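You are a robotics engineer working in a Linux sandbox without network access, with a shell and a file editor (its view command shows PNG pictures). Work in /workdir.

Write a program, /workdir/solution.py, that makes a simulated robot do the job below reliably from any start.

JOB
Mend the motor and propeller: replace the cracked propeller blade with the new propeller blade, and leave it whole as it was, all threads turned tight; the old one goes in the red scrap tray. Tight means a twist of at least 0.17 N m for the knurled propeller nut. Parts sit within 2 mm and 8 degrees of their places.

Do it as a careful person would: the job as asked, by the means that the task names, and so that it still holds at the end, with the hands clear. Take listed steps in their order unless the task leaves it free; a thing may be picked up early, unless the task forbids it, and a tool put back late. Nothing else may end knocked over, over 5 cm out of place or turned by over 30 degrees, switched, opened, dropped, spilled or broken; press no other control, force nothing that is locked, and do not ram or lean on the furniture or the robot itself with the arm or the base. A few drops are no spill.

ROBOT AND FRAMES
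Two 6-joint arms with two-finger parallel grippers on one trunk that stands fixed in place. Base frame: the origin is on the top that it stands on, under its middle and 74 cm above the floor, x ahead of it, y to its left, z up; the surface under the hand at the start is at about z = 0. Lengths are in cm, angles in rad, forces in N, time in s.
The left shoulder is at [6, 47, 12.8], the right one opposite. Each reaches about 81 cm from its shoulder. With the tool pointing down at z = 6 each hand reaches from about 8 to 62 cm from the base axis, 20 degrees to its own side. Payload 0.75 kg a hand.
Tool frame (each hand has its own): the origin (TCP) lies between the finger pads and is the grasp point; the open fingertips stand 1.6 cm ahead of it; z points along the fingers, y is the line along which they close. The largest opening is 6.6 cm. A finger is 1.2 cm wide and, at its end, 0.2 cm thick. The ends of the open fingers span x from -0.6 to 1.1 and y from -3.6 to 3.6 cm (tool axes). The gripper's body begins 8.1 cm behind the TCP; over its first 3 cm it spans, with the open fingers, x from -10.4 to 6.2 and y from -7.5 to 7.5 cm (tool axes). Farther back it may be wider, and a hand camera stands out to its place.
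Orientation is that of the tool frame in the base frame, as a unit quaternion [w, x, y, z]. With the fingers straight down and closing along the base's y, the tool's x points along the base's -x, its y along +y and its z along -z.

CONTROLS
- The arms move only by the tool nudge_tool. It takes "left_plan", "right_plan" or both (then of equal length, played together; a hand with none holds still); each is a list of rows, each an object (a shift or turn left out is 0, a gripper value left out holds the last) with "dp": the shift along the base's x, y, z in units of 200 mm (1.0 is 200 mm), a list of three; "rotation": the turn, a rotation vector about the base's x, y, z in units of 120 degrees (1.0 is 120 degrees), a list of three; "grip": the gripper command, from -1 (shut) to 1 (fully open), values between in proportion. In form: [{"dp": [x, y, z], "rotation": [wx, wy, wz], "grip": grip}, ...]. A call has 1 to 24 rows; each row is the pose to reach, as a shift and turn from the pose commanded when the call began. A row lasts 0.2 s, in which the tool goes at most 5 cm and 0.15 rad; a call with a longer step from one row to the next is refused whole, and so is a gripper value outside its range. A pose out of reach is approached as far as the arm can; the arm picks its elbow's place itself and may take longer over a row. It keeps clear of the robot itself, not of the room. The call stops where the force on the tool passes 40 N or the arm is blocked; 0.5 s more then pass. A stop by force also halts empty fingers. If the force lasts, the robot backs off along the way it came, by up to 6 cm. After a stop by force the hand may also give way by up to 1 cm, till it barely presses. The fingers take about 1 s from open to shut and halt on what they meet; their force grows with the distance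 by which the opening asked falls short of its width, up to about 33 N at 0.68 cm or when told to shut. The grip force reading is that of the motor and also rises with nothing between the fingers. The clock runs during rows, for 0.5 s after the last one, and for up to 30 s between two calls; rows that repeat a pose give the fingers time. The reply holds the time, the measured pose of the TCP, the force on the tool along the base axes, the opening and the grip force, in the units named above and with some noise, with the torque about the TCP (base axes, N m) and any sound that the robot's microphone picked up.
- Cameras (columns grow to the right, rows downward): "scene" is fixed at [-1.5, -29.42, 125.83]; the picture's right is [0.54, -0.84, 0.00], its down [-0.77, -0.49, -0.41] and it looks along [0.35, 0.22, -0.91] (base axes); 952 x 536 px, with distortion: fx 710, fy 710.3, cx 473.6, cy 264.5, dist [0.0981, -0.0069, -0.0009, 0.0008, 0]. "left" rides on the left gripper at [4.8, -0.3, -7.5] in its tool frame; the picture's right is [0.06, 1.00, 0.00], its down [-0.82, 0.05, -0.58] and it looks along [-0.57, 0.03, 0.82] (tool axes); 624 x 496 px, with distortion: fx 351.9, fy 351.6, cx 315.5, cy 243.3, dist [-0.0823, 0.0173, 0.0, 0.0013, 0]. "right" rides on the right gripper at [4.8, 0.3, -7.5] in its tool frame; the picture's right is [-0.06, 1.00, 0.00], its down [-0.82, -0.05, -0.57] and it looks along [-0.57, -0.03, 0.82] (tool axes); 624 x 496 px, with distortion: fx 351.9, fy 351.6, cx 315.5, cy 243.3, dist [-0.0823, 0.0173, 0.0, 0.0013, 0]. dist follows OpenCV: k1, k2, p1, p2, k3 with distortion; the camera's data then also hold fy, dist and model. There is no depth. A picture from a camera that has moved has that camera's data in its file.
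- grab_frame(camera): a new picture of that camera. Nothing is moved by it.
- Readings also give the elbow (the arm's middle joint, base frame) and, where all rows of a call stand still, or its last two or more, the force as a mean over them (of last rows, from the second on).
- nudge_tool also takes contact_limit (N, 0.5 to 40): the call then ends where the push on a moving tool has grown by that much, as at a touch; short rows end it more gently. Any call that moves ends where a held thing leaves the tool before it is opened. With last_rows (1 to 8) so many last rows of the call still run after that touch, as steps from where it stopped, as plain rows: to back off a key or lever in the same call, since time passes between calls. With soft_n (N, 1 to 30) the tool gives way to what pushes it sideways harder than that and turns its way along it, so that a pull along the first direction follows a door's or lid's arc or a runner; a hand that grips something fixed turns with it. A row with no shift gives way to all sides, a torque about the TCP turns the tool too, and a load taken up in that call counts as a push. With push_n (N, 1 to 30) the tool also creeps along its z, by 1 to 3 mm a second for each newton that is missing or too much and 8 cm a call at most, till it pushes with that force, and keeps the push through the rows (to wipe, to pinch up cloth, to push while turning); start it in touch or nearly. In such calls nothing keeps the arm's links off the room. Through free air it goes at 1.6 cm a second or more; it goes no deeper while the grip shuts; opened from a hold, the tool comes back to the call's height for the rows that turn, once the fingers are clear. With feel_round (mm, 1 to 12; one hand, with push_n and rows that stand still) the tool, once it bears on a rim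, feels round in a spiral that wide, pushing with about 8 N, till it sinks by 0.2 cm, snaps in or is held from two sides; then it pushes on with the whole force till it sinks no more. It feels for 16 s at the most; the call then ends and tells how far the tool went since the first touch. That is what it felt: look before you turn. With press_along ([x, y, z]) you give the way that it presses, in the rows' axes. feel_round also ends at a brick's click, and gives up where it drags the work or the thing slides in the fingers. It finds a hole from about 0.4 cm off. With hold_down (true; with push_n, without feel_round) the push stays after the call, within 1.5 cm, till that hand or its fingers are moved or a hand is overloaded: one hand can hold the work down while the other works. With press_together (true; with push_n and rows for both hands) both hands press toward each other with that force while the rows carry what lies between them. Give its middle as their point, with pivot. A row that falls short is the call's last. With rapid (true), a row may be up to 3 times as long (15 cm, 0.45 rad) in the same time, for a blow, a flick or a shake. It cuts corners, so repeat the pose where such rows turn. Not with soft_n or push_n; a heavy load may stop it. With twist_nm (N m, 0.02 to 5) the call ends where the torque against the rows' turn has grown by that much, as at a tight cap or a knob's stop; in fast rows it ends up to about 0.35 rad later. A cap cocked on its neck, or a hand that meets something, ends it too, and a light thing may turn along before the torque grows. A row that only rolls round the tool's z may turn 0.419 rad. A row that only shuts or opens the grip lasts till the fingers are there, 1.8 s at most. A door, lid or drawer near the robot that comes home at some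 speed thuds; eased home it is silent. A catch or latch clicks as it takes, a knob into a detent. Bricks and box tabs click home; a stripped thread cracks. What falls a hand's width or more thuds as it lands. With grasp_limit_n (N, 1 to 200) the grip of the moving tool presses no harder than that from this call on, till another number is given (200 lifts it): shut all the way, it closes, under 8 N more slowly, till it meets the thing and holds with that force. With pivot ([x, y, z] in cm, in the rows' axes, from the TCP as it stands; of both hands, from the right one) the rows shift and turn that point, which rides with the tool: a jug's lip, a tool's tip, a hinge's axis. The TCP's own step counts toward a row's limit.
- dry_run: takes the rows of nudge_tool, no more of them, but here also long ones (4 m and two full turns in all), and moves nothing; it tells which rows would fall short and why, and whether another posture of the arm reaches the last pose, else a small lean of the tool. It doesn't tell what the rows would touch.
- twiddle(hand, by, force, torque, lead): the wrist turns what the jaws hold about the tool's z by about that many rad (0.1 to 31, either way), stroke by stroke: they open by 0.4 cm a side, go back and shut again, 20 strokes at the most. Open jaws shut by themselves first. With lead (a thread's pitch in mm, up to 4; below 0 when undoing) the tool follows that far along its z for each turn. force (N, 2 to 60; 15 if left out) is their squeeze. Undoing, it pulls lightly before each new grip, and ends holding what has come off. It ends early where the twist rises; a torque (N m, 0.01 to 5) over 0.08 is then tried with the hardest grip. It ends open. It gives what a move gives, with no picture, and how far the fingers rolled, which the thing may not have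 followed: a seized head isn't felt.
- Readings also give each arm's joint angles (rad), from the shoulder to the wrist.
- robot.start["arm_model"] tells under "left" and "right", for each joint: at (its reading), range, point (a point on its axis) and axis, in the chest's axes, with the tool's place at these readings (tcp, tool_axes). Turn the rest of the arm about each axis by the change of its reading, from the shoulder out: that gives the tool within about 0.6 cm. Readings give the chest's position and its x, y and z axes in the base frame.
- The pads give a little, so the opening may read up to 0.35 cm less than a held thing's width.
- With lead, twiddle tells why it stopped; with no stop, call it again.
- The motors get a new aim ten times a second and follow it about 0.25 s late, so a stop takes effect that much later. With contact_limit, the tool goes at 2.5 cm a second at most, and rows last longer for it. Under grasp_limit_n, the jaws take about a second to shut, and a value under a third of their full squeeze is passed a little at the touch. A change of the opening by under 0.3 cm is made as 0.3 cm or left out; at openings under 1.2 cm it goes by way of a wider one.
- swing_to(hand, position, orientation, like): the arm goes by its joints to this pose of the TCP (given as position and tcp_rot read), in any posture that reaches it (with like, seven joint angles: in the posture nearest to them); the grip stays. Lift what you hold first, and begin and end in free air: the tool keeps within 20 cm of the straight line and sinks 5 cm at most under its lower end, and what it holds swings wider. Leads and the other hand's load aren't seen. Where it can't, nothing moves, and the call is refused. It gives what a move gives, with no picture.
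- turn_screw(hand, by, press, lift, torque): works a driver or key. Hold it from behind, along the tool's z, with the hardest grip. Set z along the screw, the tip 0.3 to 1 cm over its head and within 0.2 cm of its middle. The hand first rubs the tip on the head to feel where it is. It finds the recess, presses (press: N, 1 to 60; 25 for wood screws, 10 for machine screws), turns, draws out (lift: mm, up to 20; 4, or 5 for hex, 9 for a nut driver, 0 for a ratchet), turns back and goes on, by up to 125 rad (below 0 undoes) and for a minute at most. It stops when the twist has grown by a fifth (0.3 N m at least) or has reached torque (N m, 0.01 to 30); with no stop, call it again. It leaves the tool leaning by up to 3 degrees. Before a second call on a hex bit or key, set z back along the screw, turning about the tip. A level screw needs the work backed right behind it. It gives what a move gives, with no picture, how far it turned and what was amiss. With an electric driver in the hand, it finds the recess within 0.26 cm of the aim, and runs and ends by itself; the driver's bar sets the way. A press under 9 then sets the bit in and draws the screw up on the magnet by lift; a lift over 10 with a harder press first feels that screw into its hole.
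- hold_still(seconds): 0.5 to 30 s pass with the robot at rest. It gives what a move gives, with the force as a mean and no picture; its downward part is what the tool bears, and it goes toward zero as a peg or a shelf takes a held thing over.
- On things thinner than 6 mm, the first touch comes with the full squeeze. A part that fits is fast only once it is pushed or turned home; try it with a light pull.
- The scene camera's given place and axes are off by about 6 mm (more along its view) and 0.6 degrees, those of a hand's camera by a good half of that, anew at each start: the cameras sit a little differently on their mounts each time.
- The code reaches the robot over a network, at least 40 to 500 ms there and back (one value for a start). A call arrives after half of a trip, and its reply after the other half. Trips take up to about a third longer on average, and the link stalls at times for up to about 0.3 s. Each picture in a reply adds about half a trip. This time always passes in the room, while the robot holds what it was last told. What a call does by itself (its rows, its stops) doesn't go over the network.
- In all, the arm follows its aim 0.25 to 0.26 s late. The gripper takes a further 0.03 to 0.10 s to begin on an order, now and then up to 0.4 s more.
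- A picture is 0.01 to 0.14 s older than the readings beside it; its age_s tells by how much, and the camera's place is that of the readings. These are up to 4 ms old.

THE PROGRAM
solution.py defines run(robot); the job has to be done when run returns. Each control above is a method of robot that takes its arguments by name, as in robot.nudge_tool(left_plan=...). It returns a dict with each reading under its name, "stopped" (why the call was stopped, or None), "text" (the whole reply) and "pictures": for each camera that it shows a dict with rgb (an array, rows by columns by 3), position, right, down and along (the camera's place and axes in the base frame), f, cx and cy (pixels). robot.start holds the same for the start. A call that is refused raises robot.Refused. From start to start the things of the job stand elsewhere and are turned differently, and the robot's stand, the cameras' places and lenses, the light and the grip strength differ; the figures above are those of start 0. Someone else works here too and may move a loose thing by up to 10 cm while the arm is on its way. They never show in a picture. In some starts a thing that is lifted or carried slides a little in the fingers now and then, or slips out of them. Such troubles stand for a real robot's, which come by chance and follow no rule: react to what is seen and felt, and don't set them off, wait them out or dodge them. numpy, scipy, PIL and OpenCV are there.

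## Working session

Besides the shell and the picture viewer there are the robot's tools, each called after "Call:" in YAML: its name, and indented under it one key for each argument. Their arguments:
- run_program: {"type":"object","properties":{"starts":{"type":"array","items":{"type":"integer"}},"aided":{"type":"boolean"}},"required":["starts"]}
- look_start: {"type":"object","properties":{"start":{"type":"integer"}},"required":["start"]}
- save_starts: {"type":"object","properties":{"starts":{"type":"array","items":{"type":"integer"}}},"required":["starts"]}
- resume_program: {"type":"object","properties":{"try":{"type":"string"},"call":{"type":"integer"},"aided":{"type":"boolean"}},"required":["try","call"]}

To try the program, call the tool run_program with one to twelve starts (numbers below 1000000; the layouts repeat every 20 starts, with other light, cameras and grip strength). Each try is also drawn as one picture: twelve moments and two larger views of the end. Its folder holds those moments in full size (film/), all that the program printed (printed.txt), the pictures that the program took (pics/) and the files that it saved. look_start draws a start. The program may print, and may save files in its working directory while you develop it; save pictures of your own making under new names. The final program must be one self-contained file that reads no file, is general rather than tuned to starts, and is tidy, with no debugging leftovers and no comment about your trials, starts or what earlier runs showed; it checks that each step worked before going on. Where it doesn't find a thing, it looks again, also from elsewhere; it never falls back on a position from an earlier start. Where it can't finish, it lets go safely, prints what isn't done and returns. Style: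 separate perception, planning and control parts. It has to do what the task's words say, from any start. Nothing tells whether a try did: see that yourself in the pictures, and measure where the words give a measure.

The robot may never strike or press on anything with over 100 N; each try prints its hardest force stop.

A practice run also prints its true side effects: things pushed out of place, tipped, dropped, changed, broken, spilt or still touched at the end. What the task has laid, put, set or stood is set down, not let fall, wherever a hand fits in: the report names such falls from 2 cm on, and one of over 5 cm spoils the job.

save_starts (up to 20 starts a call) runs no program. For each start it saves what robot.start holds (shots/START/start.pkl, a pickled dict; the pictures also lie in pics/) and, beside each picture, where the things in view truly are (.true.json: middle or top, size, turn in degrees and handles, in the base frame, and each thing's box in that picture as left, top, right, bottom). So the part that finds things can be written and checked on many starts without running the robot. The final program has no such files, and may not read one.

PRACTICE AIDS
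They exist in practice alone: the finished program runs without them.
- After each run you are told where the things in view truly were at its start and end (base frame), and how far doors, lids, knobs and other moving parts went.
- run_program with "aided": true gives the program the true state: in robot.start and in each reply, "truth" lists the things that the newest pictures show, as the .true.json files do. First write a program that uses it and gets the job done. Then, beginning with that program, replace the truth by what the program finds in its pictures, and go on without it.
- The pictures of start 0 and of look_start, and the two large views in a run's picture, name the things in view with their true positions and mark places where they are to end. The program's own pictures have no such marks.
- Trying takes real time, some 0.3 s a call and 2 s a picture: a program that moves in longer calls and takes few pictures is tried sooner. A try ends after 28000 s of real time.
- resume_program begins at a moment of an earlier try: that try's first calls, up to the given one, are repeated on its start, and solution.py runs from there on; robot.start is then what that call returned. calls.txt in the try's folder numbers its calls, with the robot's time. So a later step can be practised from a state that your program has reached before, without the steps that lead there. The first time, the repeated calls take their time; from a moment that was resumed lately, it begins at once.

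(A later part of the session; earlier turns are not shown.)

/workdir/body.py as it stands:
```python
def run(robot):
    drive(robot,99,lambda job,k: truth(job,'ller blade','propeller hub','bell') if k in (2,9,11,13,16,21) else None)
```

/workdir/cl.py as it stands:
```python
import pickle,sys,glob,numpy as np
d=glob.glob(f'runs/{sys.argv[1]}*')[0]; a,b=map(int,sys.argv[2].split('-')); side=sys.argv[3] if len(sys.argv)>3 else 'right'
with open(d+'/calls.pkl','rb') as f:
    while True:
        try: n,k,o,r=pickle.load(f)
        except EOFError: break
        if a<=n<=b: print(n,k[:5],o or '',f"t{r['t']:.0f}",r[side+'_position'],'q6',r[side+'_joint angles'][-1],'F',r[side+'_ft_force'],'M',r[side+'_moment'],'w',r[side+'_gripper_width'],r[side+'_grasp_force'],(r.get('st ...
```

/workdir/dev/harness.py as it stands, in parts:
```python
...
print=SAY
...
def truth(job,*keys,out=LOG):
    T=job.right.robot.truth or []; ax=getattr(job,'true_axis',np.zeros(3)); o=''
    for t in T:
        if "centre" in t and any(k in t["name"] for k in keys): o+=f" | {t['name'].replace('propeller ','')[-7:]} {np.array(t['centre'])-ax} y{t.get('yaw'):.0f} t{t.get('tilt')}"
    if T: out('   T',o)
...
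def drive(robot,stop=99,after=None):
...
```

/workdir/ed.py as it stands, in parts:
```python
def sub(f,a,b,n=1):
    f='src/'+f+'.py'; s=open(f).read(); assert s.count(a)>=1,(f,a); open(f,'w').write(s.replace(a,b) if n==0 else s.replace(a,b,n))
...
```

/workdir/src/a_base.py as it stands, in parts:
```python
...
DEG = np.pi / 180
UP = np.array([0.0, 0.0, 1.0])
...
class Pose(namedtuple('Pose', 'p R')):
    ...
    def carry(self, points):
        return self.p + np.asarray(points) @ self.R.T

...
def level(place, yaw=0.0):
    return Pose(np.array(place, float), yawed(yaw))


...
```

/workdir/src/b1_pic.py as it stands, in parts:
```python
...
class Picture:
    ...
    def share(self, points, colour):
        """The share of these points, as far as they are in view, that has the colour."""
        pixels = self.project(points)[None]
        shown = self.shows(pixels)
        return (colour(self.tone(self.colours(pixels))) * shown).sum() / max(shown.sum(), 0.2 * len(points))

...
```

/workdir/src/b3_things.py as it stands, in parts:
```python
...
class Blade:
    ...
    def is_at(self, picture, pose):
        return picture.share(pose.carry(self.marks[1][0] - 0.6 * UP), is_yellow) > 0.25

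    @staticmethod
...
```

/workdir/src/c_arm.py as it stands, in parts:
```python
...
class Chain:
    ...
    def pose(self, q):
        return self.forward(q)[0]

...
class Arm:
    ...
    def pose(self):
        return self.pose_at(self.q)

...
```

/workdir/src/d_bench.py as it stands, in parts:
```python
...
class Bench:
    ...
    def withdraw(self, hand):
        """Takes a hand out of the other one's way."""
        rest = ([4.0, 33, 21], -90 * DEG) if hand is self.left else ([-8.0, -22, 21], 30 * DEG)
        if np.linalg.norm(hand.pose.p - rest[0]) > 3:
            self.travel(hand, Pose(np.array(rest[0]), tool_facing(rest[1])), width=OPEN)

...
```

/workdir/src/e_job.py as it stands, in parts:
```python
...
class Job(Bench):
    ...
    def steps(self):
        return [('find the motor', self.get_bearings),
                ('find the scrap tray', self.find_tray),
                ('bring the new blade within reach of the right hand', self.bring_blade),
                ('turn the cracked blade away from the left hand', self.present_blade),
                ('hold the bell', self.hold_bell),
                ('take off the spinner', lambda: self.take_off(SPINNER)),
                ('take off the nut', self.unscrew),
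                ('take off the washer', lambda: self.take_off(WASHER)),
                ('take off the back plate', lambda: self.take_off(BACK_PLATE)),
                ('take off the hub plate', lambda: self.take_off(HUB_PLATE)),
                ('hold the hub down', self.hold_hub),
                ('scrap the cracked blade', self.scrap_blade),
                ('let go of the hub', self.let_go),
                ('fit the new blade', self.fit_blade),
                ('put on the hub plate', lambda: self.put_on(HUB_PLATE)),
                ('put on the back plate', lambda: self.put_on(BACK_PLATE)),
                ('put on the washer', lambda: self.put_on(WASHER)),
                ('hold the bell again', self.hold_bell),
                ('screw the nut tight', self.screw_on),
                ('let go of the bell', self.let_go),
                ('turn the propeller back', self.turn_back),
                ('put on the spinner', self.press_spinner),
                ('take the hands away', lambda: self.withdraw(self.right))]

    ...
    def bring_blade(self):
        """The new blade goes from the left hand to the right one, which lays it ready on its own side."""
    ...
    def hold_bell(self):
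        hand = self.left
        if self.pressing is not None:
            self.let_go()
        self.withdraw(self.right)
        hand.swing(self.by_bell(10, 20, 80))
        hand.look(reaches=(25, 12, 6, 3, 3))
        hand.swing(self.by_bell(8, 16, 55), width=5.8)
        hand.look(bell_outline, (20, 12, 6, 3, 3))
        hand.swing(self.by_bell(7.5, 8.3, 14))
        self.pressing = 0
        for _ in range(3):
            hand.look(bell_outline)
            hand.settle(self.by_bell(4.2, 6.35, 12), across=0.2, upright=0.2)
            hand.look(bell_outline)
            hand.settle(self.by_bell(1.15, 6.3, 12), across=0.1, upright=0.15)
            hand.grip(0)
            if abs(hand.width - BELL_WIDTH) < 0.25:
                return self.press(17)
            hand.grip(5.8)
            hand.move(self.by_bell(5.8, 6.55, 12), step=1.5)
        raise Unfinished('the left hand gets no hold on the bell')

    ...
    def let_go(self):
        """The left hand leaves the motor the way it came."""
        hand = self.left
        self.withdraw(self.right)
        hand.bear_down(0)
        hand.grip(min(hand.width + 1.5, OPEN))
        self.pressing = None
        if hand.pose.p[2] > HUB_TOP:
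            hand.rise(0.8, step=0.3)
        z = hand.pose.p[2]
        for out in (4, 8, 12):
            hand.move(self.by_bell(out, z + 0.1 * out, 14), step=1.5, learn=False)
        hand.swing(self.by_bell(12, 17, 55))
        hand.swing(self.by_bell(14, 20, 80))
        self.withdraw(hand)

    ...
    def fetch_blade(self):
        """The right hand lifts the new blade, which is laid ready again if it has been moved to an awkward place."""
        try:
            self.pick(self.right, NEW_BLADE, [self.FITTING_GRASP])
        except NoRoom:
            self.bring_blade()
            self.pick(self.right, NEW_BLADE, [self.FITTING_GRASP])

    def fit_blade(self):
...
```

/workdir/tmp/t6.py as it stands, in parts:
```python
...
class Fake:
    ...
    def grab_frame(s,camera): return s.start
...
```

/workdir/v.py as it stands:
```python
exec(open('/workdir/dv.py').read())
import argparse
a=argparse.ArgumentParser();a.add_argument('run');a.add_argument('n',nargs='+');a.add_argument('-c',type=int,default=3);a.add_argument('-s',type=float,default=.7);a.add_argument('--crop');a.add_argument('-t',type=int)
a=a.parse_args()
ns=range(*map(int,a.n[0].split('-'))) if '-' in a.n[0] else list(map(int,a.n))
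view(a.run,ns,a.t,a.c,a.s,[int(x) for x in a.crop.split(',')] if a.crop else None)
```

```bash
cd /workdir; sed -n '/^\[9\]/,$p' runs/070_start151/log.txt | cut -c1-330; echo ------; sed -n '/^\[17\]/,$p' runs/070_start149/log.txt | cut -c1-250
```

```text
[9] take off the hub plate #268 t369 p32
   271 on motor hub plate [0.08 0.06 9.76]
   276 grip r 4.27
   288 ease False err [-0.09 -0.18  1.41] push 4.02 thing [ -9.47 -12.57   1.11]
   T  | or bell [0.  0.1 8.8] y23 t1 | rey hub [0.  0.1 9.2] y-67 t1 | blade [-17.6 -17.6   0.3] y-90 t5 | blade [3.7 5.  9.1] y52 t5 | blade [-6.1  0.6  9.2] y176 t4 | d blade [ 2.3 -5.5  9. ] y-69 t5
[10] hold the hub down #290 t396 p34
   291 bear 0 [-1.5  2.8 -1. ]
   315 bear 8 [ 2.3 -3.9  7. ]
   316 grip l 0.66
   317 bear 12 [ 3.6 -5.8 12. ]
[11] scrap the cracked blade #317 t424 p36
   320 hub [0.1 0.1 9.8] -66.09
   324 hub [0.09 0.13 9.8 ] -66.63
   332 grip r 1.44
   335 UNSETTLED [0.08 0.17 0.25] [1.2 3.1 0.4]
   353 ease False err [-0.03  0.07  1.85] push 4.68 thing [ 12.22 -24.35   2.83]
   356 see cracked blade 3 (array([ 12.45, -24.6 ,   2.48]), 99)
   T  | or bell [-0.1  0.3  8.8] y23 t0 | rey hub [-0.1  0.2  9.2] y-66 t0 | blade [-17.6 -17.6   0.3] y-90 t5 | blade [3.5 5.2 9.2] y54 t3 | blade [-6.2  0.9  9.2] y173 t3 | d blade [ 11.7 -19.4   1.9] y98 t5
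[12] let go of the hub #356 t465 p44
   359 bear 0 [ 2.6 -3.6 -1.7]
[13] fit the new blade #367 t486 p44
   370 see new blade 3 (array([-17.47, -12.94,   0.86]), -90)
   372 see new blade 1 (array([-17.48, -12.56,   0.86]), -90)
   378 ease False err [-0.08 -0.24  0.69] push 10.34 pinch [-17.57 -13.42  -0.08]
   378 floor [-0.   -0.01 -0.08]
   387 grip r 1.01
   391 hub [0.01 0.02 9.8 ] -66.15
   394 hub [0.03 0.02 9.8 ] -66.12
   409 ease False err [-0.01  0.02  0.29] push 4.44 thing [ 0.55 -1.23 10.6 ]
   413 hub [0.02 0.05 9.8 ] -66.25
   435 ease True err [ 0.08 -0.01 -0.08] push 2.26 thing [ 0.63 -1.21 10.24]
   439 grip r 0.0
   450 ease True err [-0.01 -0.03 -0.  ] push 7.47 pinch [ 0.53 -1.25  9.74]
FAILED 13 453 Unfinished('the new blade does not sit in its slot') drive:2030|attempt:1399|fit_blade:1784
------
[17] hold the bell again #567 t911 p61
   570 jump [ 0.14 -0.5   0.53] [0.77 0.37]
   574 jump [-0.35 -0.59  0.34] [0.41 0.26 0.   0.   0.93]
   578 jump [-0.17 -0.74  0.5 ] [0.01 0.   1.   0.84 1.  ]
   581 grip l 4.14
   582 bear 17 [ 2.9 -5.6 15.5]
[18] screw the nut tight #582 t940 p65
   584 see nut 3 (array([ -7.24, -18.24,   1.21]), 0)
   586 see nut 1 (array([ -7.23, -18.26,   1.25]), 0)
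   591 ease False err [-0.12 -0.09  1.14] push 7.53 pinch [ -7.48 -18.56   1.34]
   591 floor [-0.01 -0.01  0.04]
   595 grip r 2.32
   601 held [ 0.04 -0.05  1.59] [149.4   0.1  -0.8] shaft [-0.17  0.01 13.  ]
   609 ease False err [-0.03  0.07  0.24] push 3.96 thing [-0.21  0.06 12.74]
   621 on motor nut [-0.09 -0.03 12.75]
   625 grip r 2.32
   634 grip r 2.35
   641 grip r 2.35
   647 grip r 2.37
   653 grip r 2.37
   659 grip r 2.37
   667 grip r 2.37
  STOP 668 stopped in row 4 (right hand): the torque grew by the amount asked; the commande
   670 bear 17 [ 0.5 -1.8 19.3]
   674 on motor nut [-0.09  0.01 12.  ]
   678 grip r 2.32
   679 twist 0.08 0.14
   680 twist 0.18 0.18
   681 twist 0.27 0.21
   682 twist 0.37 0.27
   683 twist 0.47 0.34
   nut turn 38.03
[19] let go of the bell #685 t1120 p70
   687 bear 0 [ 0.1 -1.5  1. ]
[20] turn the propeller back #694 t1140 p70
   706 blades [ 63. 183. 303.]
[21] put on the spinner #706 t1167 p72
   708 see spinner 3 (array([ -9.05, -23.93,   1.25]), 0)
   711 see spinner 1 (array([ -8.96, -23.99,   1.27]), 0)
   716 ease False err [-0.03 -0.15  0.79] push 5.33 pinch [ -9.11 -24.35   1.36]
   716 floor [-0.01 -0.01  0.05]
   722 grip r 4.67
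   726 held [-0.01  0.06  2.07] [-102.4    0.4    0.6] shaft [-0.09  0.01 13.  ]
   743 ease False err [-0.01  0.04  1.06] push 3.75 thing [-0.13  0.03 11.41]
   744 bear 0 [4.2 5.8 3.9]
   746 held [-0.01 -0.    2.06] [-102.1   -0.4    0.9] shaft [-0.09  0.01 13.  ]
   761 ease False err [0.09 0.04 0.62] push 5.14 thing [-0.03  0.02 10.97]
  HEARD 766 snap
   766 ease False err [0.17 0.14 0.48] push 12.62 thing [ 0.04  0.12 10.83]
   767 bear 0 [4.5 6.  5.9]
   771 on motor spinner [-0.06  0.02 11.02]
   T  | or bell [-0.3  0.1  8.8] y-69 t0 | rey hub [-0.3  0.2  9.2] y-177 t0 | blade [-6.4 -0.2  9.3] y-176 t1 | blade [ 2.9 -5.1  9.3] y-59 t1 | blade [2.3 5.7 9.3] y66 t1 | d blade [ 11.6 -19.    1.9] y100 t5
[22] take the hands away #771 t1262 p77
END #772 t1266 p77
```

View /workdir/runs/070_start151/film.png

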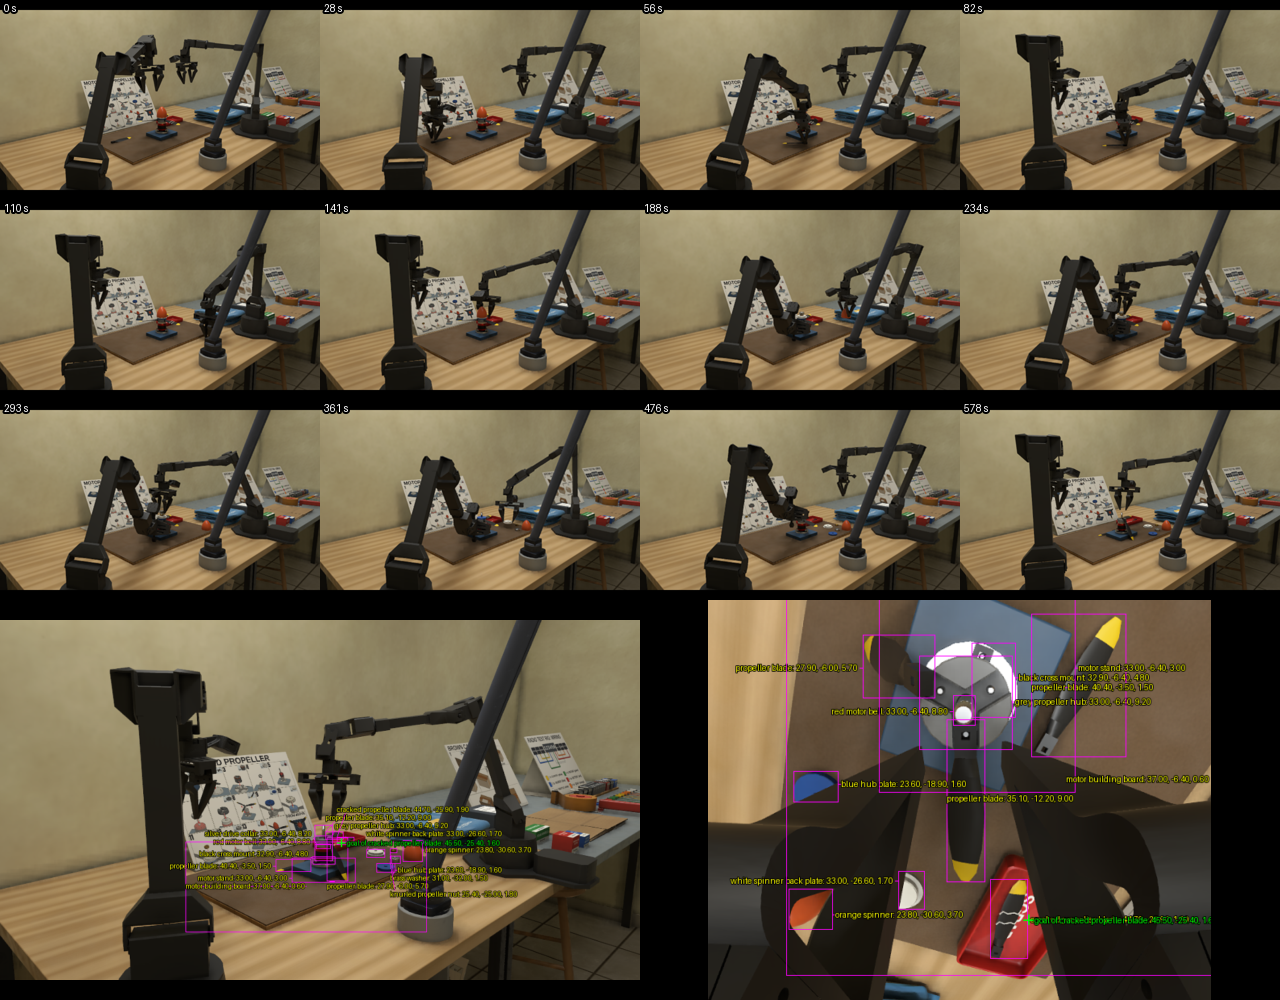

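```bash
cd /workdir; python3 cl.py 070_start151 388-453 right | cut -c1-150; python3 v.py 070 389-453 -t 151 -c 3 -s 0.7
```

```text
388 nudge  t513 [15.15, -19.92, 4.6] q6 2.674 F [-0.7, -0.4, -4.7] M [0.17, -0.03, -0.02] w 1.01 32.7 
389 nudge  t514 [15.1, -19.87, 9.86] q6 2.714 F [1.3, 0.0, -4.9] M [0.12, -0.05, 0.01] w 1.01 33.0 
390 nudge  t517 [34.9, -10.91, 15.06] q6 1.977 F [-5.7, -6.2, -3.0] M [0.07, -0.12, -0.05] w 1.01 33.0 
392 nudge  t518 [34.65, -9.54, 12.56] q6 1.974 F [0.7, 1.1, 3.8] M [-0.17, 0.11, 0.05] w 1.01 32.9 
393 nudge  t519 [34.55, -9.72, 12.51] q6 1.972 F [1.6, 1.9, 0.3] M [0.0, 0.1, 0.0] w 1.01 32.8 
395 nudge  t521 [33.86, -8.5, 12.5] q6 2.014 F [4.4, 3.7, 2.7] M [-0.1, 0.13, 0.06] w 1.01 32.9 
396 nudge  t522 [33.85, -8.64, 11.93] q6 2.014 F [-5.1, -4.9, -1.5] M [0.13, -0.03, -0.04] w 1.01 33.2 
397 nudge  t523 [33.83, -8.79, 12.03] q6 2.012 F [-1.8, -0.6, -2.8] M [0.09, -0.15, -0.03] w 1.01 32.7 
398 nudge  t524 [33.77, -8.71, 12.06] q6 2.014 F [-1.2, -1.9, -2.2] M [0.11, -0.06, -0.01] w 1.01 32.6 
399 nudge  t525 [33.88, -8.56, 12.33] q6 2.016 F [-3.8, -4.0, -1.7] M [0.15, -0.09, -0.04] w 1.01 33.1 
400 nudge  t526 [33.9, -8.55, 12.22] q6 2.016 F [-4.0, -4.8, -0.7] M [0.12, -0.05, 0.0] w 1.01 32.3 
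401 nudge  t527 [33.9, -8.54, 12.22] q6 2.016 F [-2.1, -2.5, -0.5] M [0.12, -0.1, 0.01] w 1.01 33.0 
402 nudge  t528 [33.89, -8.54, 12.21] q6 2.016 F [-1.5, -1.4, 0.7] M [0.09, -0.07, -0.06] w 1.01 33.4 
403 nudge  t529 [33.88, -8.54, 12.2] q6 2.016 F [-1.8, -1.7, 0.8] M [0.1, -0.05, -0.01] w 1.01 33.4 
404 nudge  t530 [33.86, -8.56, 12.18] q6 2.016 F [-1.4, -1.9, 1.2] M [0.04, 0.01, -0.05] w 1.01 32.2 
405 nudge  t531 [33.8, -8.61, 11.86] q6 2.016 F [-5.6, -6.2, -1.4] M [0.12, -0.1, -0.02] w 1.01 33.2 
406 nudge  t532 [33.81, -8.61, 11.76] q6 2.016 F [-2.2, -3.3, 0.0] M [0.07, -0.01, -0.04] w 1.01 32.8 
407 nudge  t533 [33.82, -8.58, 11.71] q6 2.016 F [-2.0, -3.0, 3.3] M [-0.05, 0.09, 0.02] w 1.01 33.3 
408 nudge  t534 [33.82, -8.59, 11.69] q6 2.016 F [-3.7, -5.3, 2.2] M [0.19, -0.1, -0.01] w 1.01 33.3 
409 nudge  t535 [33.83, -8.59, 11.67] q6 2.016 F [-1.3, -3.3, 5.5] M [-0.05, 0.15, 0.03] w 1.01 32.6 
410 nudge  t536 [33.88, -8.41, 12.87] q6 2.014 F [6.2, 7.4, 1.7] M [-0.21, 0.08, 0.05] w 1.01 32.3 
411 nudge  t537 [34.42, -9.59, 12.76] q6 1.991 F [5.8, 7.4, 1.7] M [-0.12, 0.17, 0.0] w 1.01 33.1 
412 nudge  t538 [34.37, -9.66, 12.64] q6 1.983 F [3.3, 4.7, 2.5] M [-0.1, 0.15, 0.01] w 1.01 33.1 
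414 nudge  t540 [33.54, -8.39, 11.94] q6 2.04 F [-5.3, -6.4, -2.5] M [0.17, -0.12, -0.01] w 1.01 32.5 
415 nudge  t541 [33.55, -8.24, 12.13] q6 2.049 F [-1.1, 0.1, -1.4] M [-0.07, 0.01, 0.05] w 1.01 33.1 
416 nudge  t542 [33.62, -8.28, 12.17] q6 2.047 F [-3.3, -2.8, -2.6] M [0.02, -0.1, -0.03] w 1.01 32.9 
417 nudge  t543 [33.77, -8.16, 12.39] q6 2.047 F [0.4, 0.8, 0.2] M [-0.09, 0.12, 0.03] w 1.01 33.0 
418 nudge  t544 [33.78, -8.16, 12.39] q6 2.047 F [0.6, 0.2, -0.3] M [-0.08, 0.15, 0.05] w 1.01 32.5 
419 nudge  t545 [33.79, -8.16, 12.4] q6 2.047 F [-0.3, 1.1, -0.8] M [-0.1, 0.13, 0.01] w 1.01 33.1 
420 nudge  t546 [33.79, -8.15, 12.43] q6 2.046 F [-1.5, -1.7, -2.0] M [0.08, -0.15, -0.06] w 1.01 33.1 
421 nudge  t547 [33.79, -8.15, 12.43] q6 2.046 F [1.4, 3.1, 1.2] M [-0.07, -0.01, 0.02] w 1.01 33.7 
422 nudge  t548 [33.79, -8.16, 12.43] q6 2.046 F [1.1, 1.3, 0.0] M [0.06, -0.12, 0.03] w 1.01 32.9 
423 nudge  t549 [33.77, -8.16, 12.43] q6 2.046 F [3.4, 5.2, 1.2] M [-0.06, -0.03, 0.0] w 1.01 33.1 
424 nudge  t550 [33.77, -8.17, 12.42] q6 2.046 F [1.8, 2.3, 0.1] M [0.04, -0.01, 0.0] w 1.01 33.4 
425 nudge  t551 [33.61, -8.28, 12.45] q6 2.046 F [-4.1, -4.1, -2.2] M [0.12, -0.16, 0.01] w 1.01 33.0 
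426 nudge  t552 [33.62, -8.26, 12.48] q6 2.046 F [-2.5, -3.5, -2.4] M [0.08, -0.14, -0.03] w 1.01 33.1 
427 nudge  t553 [33.62, -8.25, 12.5] q6 2.046 F [-0.6, -0.4, -0.8] M [0.01, -0.08, 0.01] w 1.01 32.9 
428 nudge  t554 [33.62, -8.13, 12.43] q6 2.044 F [2.1, 2.0, 1.8] M [-0.16, 0.09, 0.04] w 1.01 33.0 
429 nudge  t555 [33.64, -8.14, 12.41] q6 2.044 F [-2.7, -1.8, 1.2] M [0.05, -0.01, -0.04] w 1.01 32.8 
430 nudge  t556 [33.66, -8.14, 12.38] q6 2.044 F [-0.1, 0.5, 2.1] M [-0.12, 0.17, 0.02] w 1.01 32.4 
431 nudge  t557 [33.66, -8.15, 12.0] q6 2.044 F [-2.6, -3.3, -0.1] M [0.17, -0.11, -0.02] w 1.01 32.5 
432 nudge  t558 [33.66, -8.15, 11.95] q6 2.044 F [0.4, 0.9, 3.4] M [-0.14, 0.16, 0.04] w 1.01 33.5 
433 nudge  t559 [33.62, -8.19, 11.7] q6 2.044 F [-4.9, -7.1, 0.7] M [0.13, -0.09, -0.06] w 1.01 32.9 
434 nudge  t560 [33.64, -8.18, 11.69] q6 2.044 F [-1.6, -2.0, 3.8] M [-0.09, 0.2, 0.04] w 1.01 32.8 
435 nudge  t561 [33.75, -8.19, 11.3] q6 2.044 F [-4.5, -6.7, 1.5] M [0.13, -0.09, -0.06] w 1.01 32.8 
436 nudge  t562 [33.8, -8.19, 11.28] q6 2.044 F [-1.5, -2.3, 3.8] M [-0.08, 0.09, -0.01] w 1.65 0.6 
437 nudge  t563 [33.99, -8.15, 12.77] q6 2.047 F [-0.3, 0.7, -5.0] M [0.17, -0.08, -0.03] w 1.65 0.0 
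438 nudge  t563 [33.88, -7.97, 14.26] q6 2.035 F [6.3, 7.9, 0.9] M [-0.18, 0.12, -0.03] w 1.65 0.1 
439 nudge  t564 [33.81, -7.92, 14.27] q6 2.03 F [4.9, 5.9, 0.4] M [-0.06, -0.02, 0.0] w 0.0 23.7 
440 nudge  t566 [33.72, -7.9, 12.57] q6 2.018 F [-1.1, -0.7, 0.8] M [0.04, -0.01, 0.0] w 0.0 23.9 
441 nudge  t567 [33.66, -7.95, 12.38] q6 2.019 F [3.5, 4.0, 2.0] M [-0.1, 0.16, 0.09] w 0.0 24.1 
442 nudge  t568 [33.67, -7.97, 12.36] q6 2.019 F [-0.2, -1.0, 1.6] M [-0.06, 0.05, 0.01] w 0.0 23.6 
443 nudge  t569 [33.59, -7.97, 11.99] q6 2.021 F [-3.1, -4.3, 0.9] M [0.17, -0.03, -0.01] w 0.0 23.8 
444 nudge  t570 [33.61, -7.94, 11.97] q6 2.021 F [1.0, 0.3, 2.8] M [-0.11, 0.1, 0.06] w 0.0 24.2 
445 nudge  t571 [33.6, -7.96, 11.64] q6 2.021 F [-3.2, -3.9, -0.1] M [0.15, -0.1, -0.02] w 0.0 23.8 
446 nudge  t572 [33.52, -8.03, 11.34] q6 2.021 F [-4.8, -5.5, -0.4] M [0.12, -0.09, -0.06] w 0.0 24.0 
447 nudge  t573 [33.52, -8.02, 11.33] q6 2.021 F [-1.1, -2.2, 2.2] M [-0.1, 0.12, 0.03] w 0.0 23.6 
448 nudge  t574 [33.54, -8.01, 11.32] q6 2.021 F [-0.2, -1.7, 4.0] M [-0.15, 0.19, 0.06] w 0.0 23.5 
449 nudge  t575 [33.56, -8.03, 11.28] q6 2.021 F [-1.9, -3.4, 5.7] M [-0.06, 0.08, 0.02] w 0.0 24.2 
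450 nudge  t576 [33.59, -8.02, 11.25] q6 2.021 F [-2.0, -5.2, 7.8] M [-0.17, 0.16, 0.02] w 0.0 24.0 
451 nudge  t577 [33.51, -8.06, 14.9] q6 2.049 F [0.2, -0.4, -4.4] M [0.14, -0.07, -0.02] w 0.0 23.9 
452 nudge  t578 [33.5, -8.05, 15.21] q6 2.049 F [3.1, 3.5, -1.1] M [-0.12, 0.05, 0.02] w 2.8 0.0 
```

View /workdir/tmp/m.png

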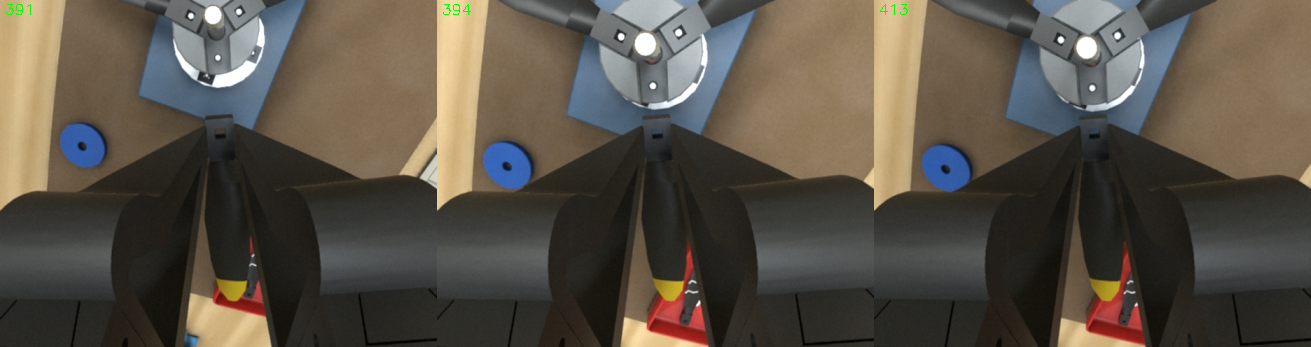

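```bash
cd /workdir; sed -n '405,409p;433,437p' runs/070_start151/calls.txt | cut -c1-400; ls runs/070_start151 | head -40; cat body_drop.py | head -30
```

```text
405 530.8 s nudge_tool
406 531.8 s nudge_tool
407 532.8 s nudge_tool
408 533.8 s nudge_tool
409 534.8 s nudge_tool
433 558.7 s nudge_tool
434 559.8 s nudge_tool
435 560.8 s nudge_tool
436 561.8 s nudge_tool
437 562.6 s nudge_tool
calls.pkl
calls.txt
cp_0.pkl
cp_1.pkl
cp_10.pkl
cp_11.pkl
cp_12.pkl
cp_13.pkl
cp_2.pkl
cp_3.pkl
cp_4.pkl
cp_5.pkl
cp_6.pkl
cp_7.pkl
cp_8.pkl
cp_9.pkl
film
film.png
log.txt
looks.pkl
pics
printed.txt
solution.py
def run(robot):
    job,k=begin(robot); job.layout.gap=False; h=job.right; job.true_axis=np.array([33,-1.5,0])
    job.draw_blade(); h.held=h.held@Pose(np.zeros(3),Blade.TWIST.T)
    for up,out,yaw in ((4.5,2.5,0),(1.6,1.3,0),(5,0,-20),(5,4,-30),(1.4,0,0)):
        job.travel(h,job.on_pin(5,out)@level([0,0,0],yaw*DEG)@h.held.inverse()); h.look()
        h.settle(job.on_pin(up,out)@level([0,0,0],yaw*DEG)@h.held.inverse(),across=.2,upright=.2)
        place=h.carried.carry([3.5,0,0]); h.grip(2.8); h.rise(4,width=OPEN); P=h.look()
        SAY('drop',up,out,yaw,h.robot.n,OLD_BLADE.is_at(P,job.on_pin(0))); truth(job,'cracked',out=SAY)
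        try:
            
            try: job.retrieve(h,OLD_BLADE,place)
            except Mishap as m: SAY(m); job.attempt(job.recover,3)
            job.attempt(job.scrap_blade); truth(job,'blade',out=SAY)
        except Exception as e:
            SAY('FAILED',h.robot.n,repr(e),'|'.join(f'{f.name}:{f.lineno}' for f in traceback.extract_tb(e.__traceback__))); return
        if OLD_BLADE not in job.layout.places: return
        job.pick(h,OLD_BLADE,[(0.33, 0.52, dip * DEG) for dip in (100, 90, 110, 80, 70, 120)])
```

```bash
cd /workdir; cat > solution.py <<'E'
import numpy as np
def run(robot):
    for cam in ('right','scene'):
        r=robot.grab_frame(camera=cam)
        print([(t['name'][-9:],np.round(t['centre'],2).tolist(),t.get('yaw'),t.get('tilt')) for t in r['truth'] if 'centre' in t and any(k in t['name'] for k in('ller blade','ller hub','bell','stator'))])
E
```

```text
(no output)
```

Call:
resume_program:
  try: "070_start151"
  call: 438
  aided: true

```text
start 151: the program ran to its end; ended at 564 s after 2 calls; force stops 0; side effects: none; picture: runs/071_start151/film.png
truly, at the start (base frame, cm): black cross mount middle [33.0, -6.5, 4.8], turned -90.0 degrees; red motor bell middle [33.0, -6.5, 8.8], turned -90.0 degrees; silver drive collar middle [33.0, -6.5, 8.2], turned -90.0 degrees; grey propeller hub middle [33.0, -6.5, 9.2], turned 180.0 degrees; propeller blade middle [41.5, 11.4, 1.5], turned -90.0 degrees; propeller blade middle [36.1, -11.8, 9.3], turned -60.0 degrees; propeller blade middle [36.1, -1.2, 9.3], turned 60.0 degrees; blue hub plate middle [33.0, -6.5, 10.1], turned -90.0 degrees; white spinner back plate middle [33.0, -6.5, 10.9], turned -90.0 degrees; orange spinner middle [33.0, -6.5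, 13.3], turned -90.0 degrees; cracked propeller blade middle [26.9, -6.5, 9.3], turned -180.0 degrees; red scrap tray top [45.5, -25.5, 1.6], turned 90.0 degrees; red scrap tray middle [45.5, -25.5, 2.3], turned -90.0 degrees; motor stand middle [33.0, -6.5, 3.0], turned -90.0 degrees; motor building board middle [37.0, -6.5, 0.6], turned -90.0 degrees; blue club t-shirt middle [30.0, -53.2, 5.3], its own corners (two of the hem, then the upper outer ends) [[42.1, -51.1, 5.5], [41.7, -57.6, 5.0], [33.0, -60.3, 5.1], [33.5, -46.0, 5.3]], the middle of its top edge [42.6, -53.2, 4.9], 27% lying open
truly, at the end (base frame, cm): black cross mount middle [32.9, -6.4, 4.8], turned -90.0 degrees; red motor bell middle [32.9, -6.4, 8.8], turned 22.0 degrees; silver drive collar middle [32.9, -6.4, 8.2], turned 22.0 degrees; grey propeller hub middle [32.9, -6.4, 9.2], turned -68.0 degrees; propeller blade middle [35.3, -12.0, 9.1], turned -67.0 degrees; propeller blade middle [40.4, -3.5, 1.5], turned 85.0 degrees; propeller blade middle [27.9, -6.0, 5.7], turned 177.0 degrees; blue hub plate middle [23.6, -18.9, 1.6], turned 23.0 degrees; white spinner back plate middle [33.0, -26.6, 1.7], turned 24.0 degrees; brass washer middle [31.0, -32.0, 1.5], turned 24.0 degrees; knurled propeller nut middle [25.4, -25.0, 1.8], turned 99.0 degrees; orange spinner middle [23.8, -30.6, 3.7], turned 23.0 degrees; cracked propeller blade middle [44.7, -25.9, 1.9], turned 98.0 degrees; red scrap tray top [45.5, -25.4, 1.6], turned 90.0 degrees; motor stand middle [33.0, -6.4, 3.0], turned -90.0 degrees; motor building board middle [37.0, -6.4, 0.6], turned -90.0 degrees
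[('otor bell', [32.9, -6.4, 8.8], 22.0, 0), ('eller hub', [32.9, -6.4, 9.2], -68.0, 0), ('ler blade', [35.3, -12.0, 9.1], -67.0, 4), ('ler blade', [40.4, -3.5, 1.5], 85.0, 5), ('ler blade', [27.9, -6.0, 5.7], 177.0, 58), ('ler blade', [44.7, -25.9, 1.9], 98.0, 5)]
[('otor bell', [32.9, -6.4, 8.8], 22.0, 0), ('eller hub', [32.9, -6.4, 9.2], -68.0, 0), ('ler blade', [35.3, -12.0, 9.1], -67.0, 4), ('ler blade', [40.4, -3.5, 1.5], 85.0, 5), ('ler blade', [27.9, -6.0, 5.7], 177.0, 58), ('ler blade', [44.7, -25.9, 1.9], 98.0, 5)]
```

Call:
resume_program:
  try: "070_start151"
  call: 430
  aided: true

```text
start 151: the program ran to its end; ended at 556 s after 2 calls; force stops 0; side effects: prop blade is still touched; picture: runs/072_start151/film.png
truly, at the start (base frame, cm): black cross mount middle [33.0, -6.5, 4.8], turned -90.0 degrees; red motor bell middle [33.0, -6.5, 8.8], turned -90.0 degrees; silver drive collar middle [33.0, -6.5, 8.2], turned -90.0 degrees; grey propeller hub middle [33.0, -6.5, 9.2], turned 180.0 degrees; propeller blade middle [41.5, 11.4, 1.5], turned -90.0 degrees; propeller blade middle [36.1, -11.8, 9.3], turned -60.0 degrees; propeller blade middle [36.1, -1.2, 9.3], turned 60.0 degrees; blue hub plate middle [33.0, -6.5, 10.1], turned -90.0 degrees; white spinner back plate middle [33.0, -6.5, 10.9], turned -90.0 degrees; orange spinner middle [33.0, -6.5, 13.3], turned -90.0 degrees; cracked propeller blade middle [26.9, -6.5, 9.3], turned -180.0 degrees; red scrap tray top [45.5, -25.5, 1.6], turned 90.0 degrees; red scrap tray middle [45.5, -25.5, 2.3], turned -90.0 degrees; motor stand middle [33.0, -6.5, 3.0], turned -90.0 degrees; motor building board middle [37.0, -6.5, 0.6], turned -90.0 degrees; blue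 club t-shirt middle [30.0, -53.2, 5.3], its own corners (two of the hem, then the upper outer ends) [[42.1, -51.1, 5.5], [41.7, -57.6, 5.0], [33.0, -60.3, 5.1], [33.5, -46.0, 5.3]], the middle of its top edge [42.6, -53.2, 4.9], 27% lying open
truly, at the end (base frame, cm): black cross mount middle [32.9, -6.4, 4.8], turned -90.0 degrees; red motor bell middle [33.0, -6.3, 8.8], turned 22.0 degrees; silver drive collar middle [33.0, -6.4, 8.2], turned 24.0 degrees; grey propeller hub middle [33.0, -6.4, 9.2], turned -66.0 degrees; propeller blade middle [35.3, -12.0, 10.8], turned -67.0 degrees; propeller blade middle [36.6, -1.4, 9.1], turned 54.0 degrees; propeller blade middle [26.9, -5.6, 9.1], turned 172.0 degrees; blue hub plate middle [23.6, -18.9, 1.6], turned 23.0 degrees; white spinner back plate middle [33.0, -26.6, 1.7], turned 24.0 degrees; brass washer middle [31.0, -32.0, 1.5], turned 24.0 degrees; knurled propeller nut middle [25.4, -25.0, 1.8], turned 99.0 degrees; orange spinner middle [23.8, -30.6, 3.7], turned 23.0 degrees; cracked propeller blade middle [44.7, -25.9, 1.9], turned 98.0 degrees; motor stand middle [33.0, -6.4, 3.0], turned -90.0 degrees; motor building board middle [37.0, -6.4, 0.6], turned -90.0 degrees; red scrap tray middle [45.5, -25.4, 2.3], turned -90.0 degrees
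[('otor bell', [33.0, -6.3, 8.8], 22.0, 0), ('eller hub', [33.0, -6.4, 9.2], -66.0, 0), ('ler blade', [35.3, -12.0, 10.8], -67.0, 3), ('ler blade', [36.6, -1.4, 9.1], 54.0, 5), ('ler blade', [26.9, -5.6, 9.1], 172.0, 4), ('ler blade', [44.7, -25.9, 1.9], 98.0, 5)]
[('otor bell', [33.0, -6.3, 8.8], 22.0, 0), ('eller hub', [33.0, -6.4, 9.2], -66.0, 0), ('ler blade', [35.3, -12.0, 10.8], -67.0, 3), ('ler blade', [36.6, -1.4, 9.1], 54.0, 5), ('ler blade', [26.9, -5.6, 9.1], 172.0, 4), ('ler blade', [44.7, -25.9, 1.9], 98.0, 5)]
```

```bash
cd /workdir; python3 v.py 070 318-345 -t 151 -c 3 -s 0.8; python3 cl.py 070_start151 430-437 right | cut -c1-150 | head -3;  grep -n "let_go\|hold_hub" src_old/*.py tmp/src_053/e_job.py | head
```

```text
430 nudge  t556 [33.66, -8.14, 12.38] q6 2.044 F [-0.1, 0.5, 2.1] M [-0.12, 0.17, 0.02] w 1.01 32.4 
431 nudge  t557 [33.66, -8.15, 12.0] q6 2.044 F [-2.6, -3.3, -0.1] M [0.17, -0.11, -0.02] w 1.01 32.5 
432 nudge  t558 [33.66, -8.15, 11.95] q6 2.044 F [0.4, 0.9, 3.4] M [-0.14, 0.16, 0.04] w 1.01 33.5 
tmp/src_053/e_job.py:28:                ('hold the hub down', self.hold_hub),
tmp/src_053/e_job.py:30:                ('let go of the hub', self.let_go),
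tmp/src_053/e_job.py:37:                ('let go of the bell', self.let_go),
tmp/src_053/e_job.py:75:                    self.let_go()
tmp/src_053/e_job.py:166:            self.let_go()
tmp/src_053/e_job.py:186:    def hold_hub(self):
tmp/src_053/e_job.py:206:    def let_go(self):
```

View /workdir/tmp/m.png

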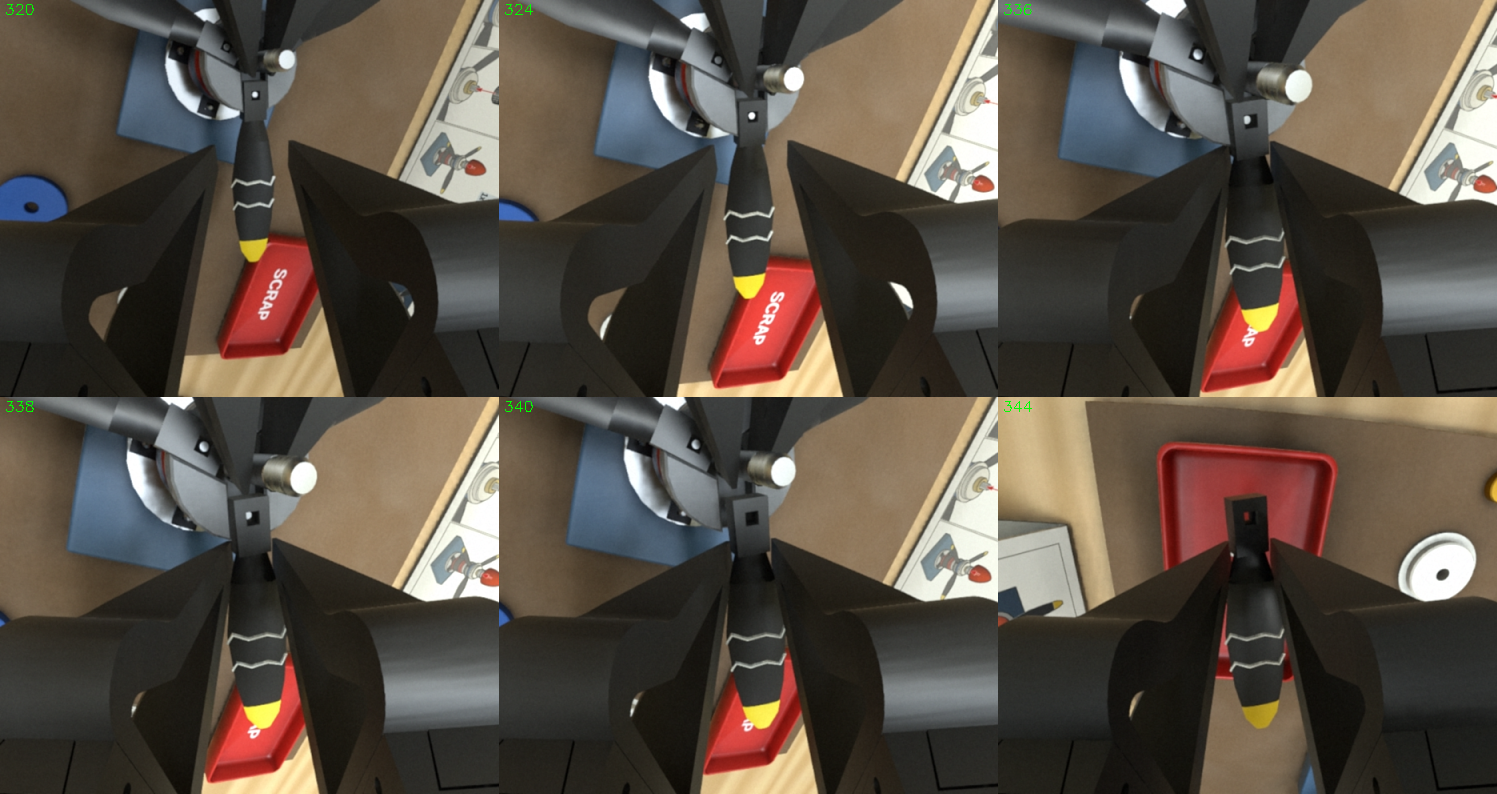

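```bash
cd /workdir; last=""; for f in $(ls -d runs/0*/ | awk -F_ '!s[$1]++'); do o=$(grep -o "self.hold_hub)\|self.scrap_blade)\|self.let_go)\|self.fit_blade)\|self.bring_blade)\|self.let_go_bell)" $f/solution.py 2>/dev/null| sed 's/self.//;s/)//' | tr '\n' ' '); if [ "$o" != "$last" ]; then echo $f $o; last="$o"; fi; done; grep -h -A14 "^\[13\]" runs/070_start14[0-9]/log.txt runs/063*/log.txt | grep "ease.*thing" | cut -c1-110
```

```text
runs/036_start0/ scrap_blade bring_blade fit_blade
runs/040_start1/ hold_hub scrap_blade let_go bring_blade fit_blade let_go
runs/046_start0/ bring_blade hold_hub scrap_blade let_go fit_blade let_go
runs/071_start151/
   370 ease True err [ 0.04 -0.   -0.03] push 0.63 thing [ 0.66 -1.2  10.27]
   352 ease True err [-0.05  0.01 -0.09] push 1.66 thing [ 0.5  -1.25 10.22]
   344 ease True err [-0.    0.03 -0.03] push 1.21 thing [ 0.64 -1.25 10.28]
   376 ease True err [ 0.05 -0.05 -0.09] push 1.13 thing [ 0.59 -1.29 10.21]
   365 ease True err [-0.02  0.03 -0.01] push -0.11 thing [ 0.79 -0.99 10.31]
   370 ease True err [ 0.03 -0.02 -0.01] push 4.58 thing [ 0.52 -1.3  10.3 ]
   383 ease True err [ 0.04 -0.01 -0.05] push 3.26 thing [ 0.55 -1.15 10.26]
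   372 ease False err [0.06 0.01 0.42] push 5.27 thing [ 0.64 -1.25 10.72]
   383 ease True err [-0.03  0.   -0.04] push 0.41 thing [ 0.56 -1.2  10.27]
   365 ease False err [ 0.   -0.04  0.33] push 5.35 thing [ 0.76 -1.15 10.64]
   376 ease True err [-0.01 -0.01 -0.03] push -0.02 thing [ 0.76 -1.17 10.28]
   373 ease False err [-0.03 -0.25  1.75] push 4.25 thing [-17.03 -13.26   1.1 ]
   365 ease True err [ 0.09 -0.04 -0.04] push -0.12 thing [ 0.84 -1.18 10.26]
   369 ease True err [-0.04  0.01 -0.01] push 1.16 thing [ 0.59 -1.23 10.3 ]
   348 ease True err [-0.02  0.01 -0.08] push 2.21 thing [ 0.59 -1.07 10.23]
   363 ease False err [-0.02 -0.01  0.29] push 3.86 thing [ 0.62 -1.13 10.6 ]
   376 ease True err [-0.01  0.04 -0.08] push 0.87 thing [ 0.64 -1.07 10.23]
   379 ease True err [ 0.1   0.06 -0.01] push 4.94 thing [ 0.75 -1.13 10.3 ]
   353 ease True err [ 0.03  0.04 -0.  ] push 0.51 thing [ 0.68 -1.03 10.31]
   371 ease True err [ 0.    0.01 -0.01] push -0.35 thing [ 0.57 -1.17 10.29]
   369 ease True err [-0.    0.04 -0.05] push 0.4 thing [ 0.8  -0.93 10.27]
   360 ease False err [ 0.01 -0.05  0.4 ] push 4.04 thing [ 0.61 -1.18 10.72]
   379 ease True err [ 0.02 -0.01 -0.06] push 2.04 thing [ 0.61 -1.15 10.24]
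   355 ease True err [-0.01  0.02 -0.05] push 2.41 thing [ 0.73 -1.   10.26]
   383 ease True err [-0.04 -0.05 -0.  ] push 0.02 thing [ 0.65 -1.18 10.31]
   371 ease True err [ 0.02 -0.04 -0.01] push 7.08 thing [ 0.57 -1.25 10.3 ]
```

```bash
cd /workdir; python3 - <<'E'
exec(open('ed.py').read())
sub('e_job',"""                ('let go of the hub', self.let_go),
                ('fit the new blade', self.fit_blade),
""","""                ('fit the new blade', self.fit_blade),
                ('let go of the hub', self.let_go),
""")
sub('e_job',"""        hand = self.left
        if self.pressing is not None:
            self.let_go()
        self.withdraw(self.right)
""","""        hand = self.left
        self.let_go()
        self.withdraw(self.right)
""")
sub('e_job',"""        \"\"\"The left hand leaves the motor the way it came.\"\"\"
        hand = self.left
""","""        \"\"\"The left hand, if it is at the motor, leaves it the way it came.\"\"\"
        hand = self.left
        if self.pressing is None:
            return
""")
sub('e_job',"""        except NoRoom:
            self.bring_blade()
""","""        except NoRoom:
            self.let_go()
            self.bring_blade()
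""")
sub('b3_things',"""        return picture.share(pose.carry(self.marks[1][0] - 0.6 * UP), is_yellow) > 0.25
""","""        \"\"\"Whether the yellow tip shows where it should for a blade that has play on its pin and droops.\"\"\"
        tips = [pose @ level(-drop * UP, yaw * DEG) for drop in (0.6, 1.3) for yaw in (-5, -2.5, 0, 2.5, 5)]
        return any(picture.share(tip.carry(self.marks[1][0]), is_yellow) > 0.4 for tip in tips)
""")
E
cat > body_drive.py <<'E'
def run(robot):
    drive(robot,99,lambda job,k: truth(job,'ller blade','propeller hub','bell') if k in (2,9,11,12,14,16,21) else None)
E
sed -i 's/^_wrap(Picture,.share.*$//' dev/harness.py
cp body_drive.py body.py && ./mk.sh; sed -n '/def share/,/^$/p' src/b1_pic.py
```

```text
    def share(self, points, colour):
        """The share of these points, as far as they are in view, that has the colour."""
        pixels = self.project(points)[None]
        shown = self.shows(pixels)
        return (colour(self.tone(self.colours(pixels))) * shown).sum() / max(shown.sum(), 0.2 * len(points))
```

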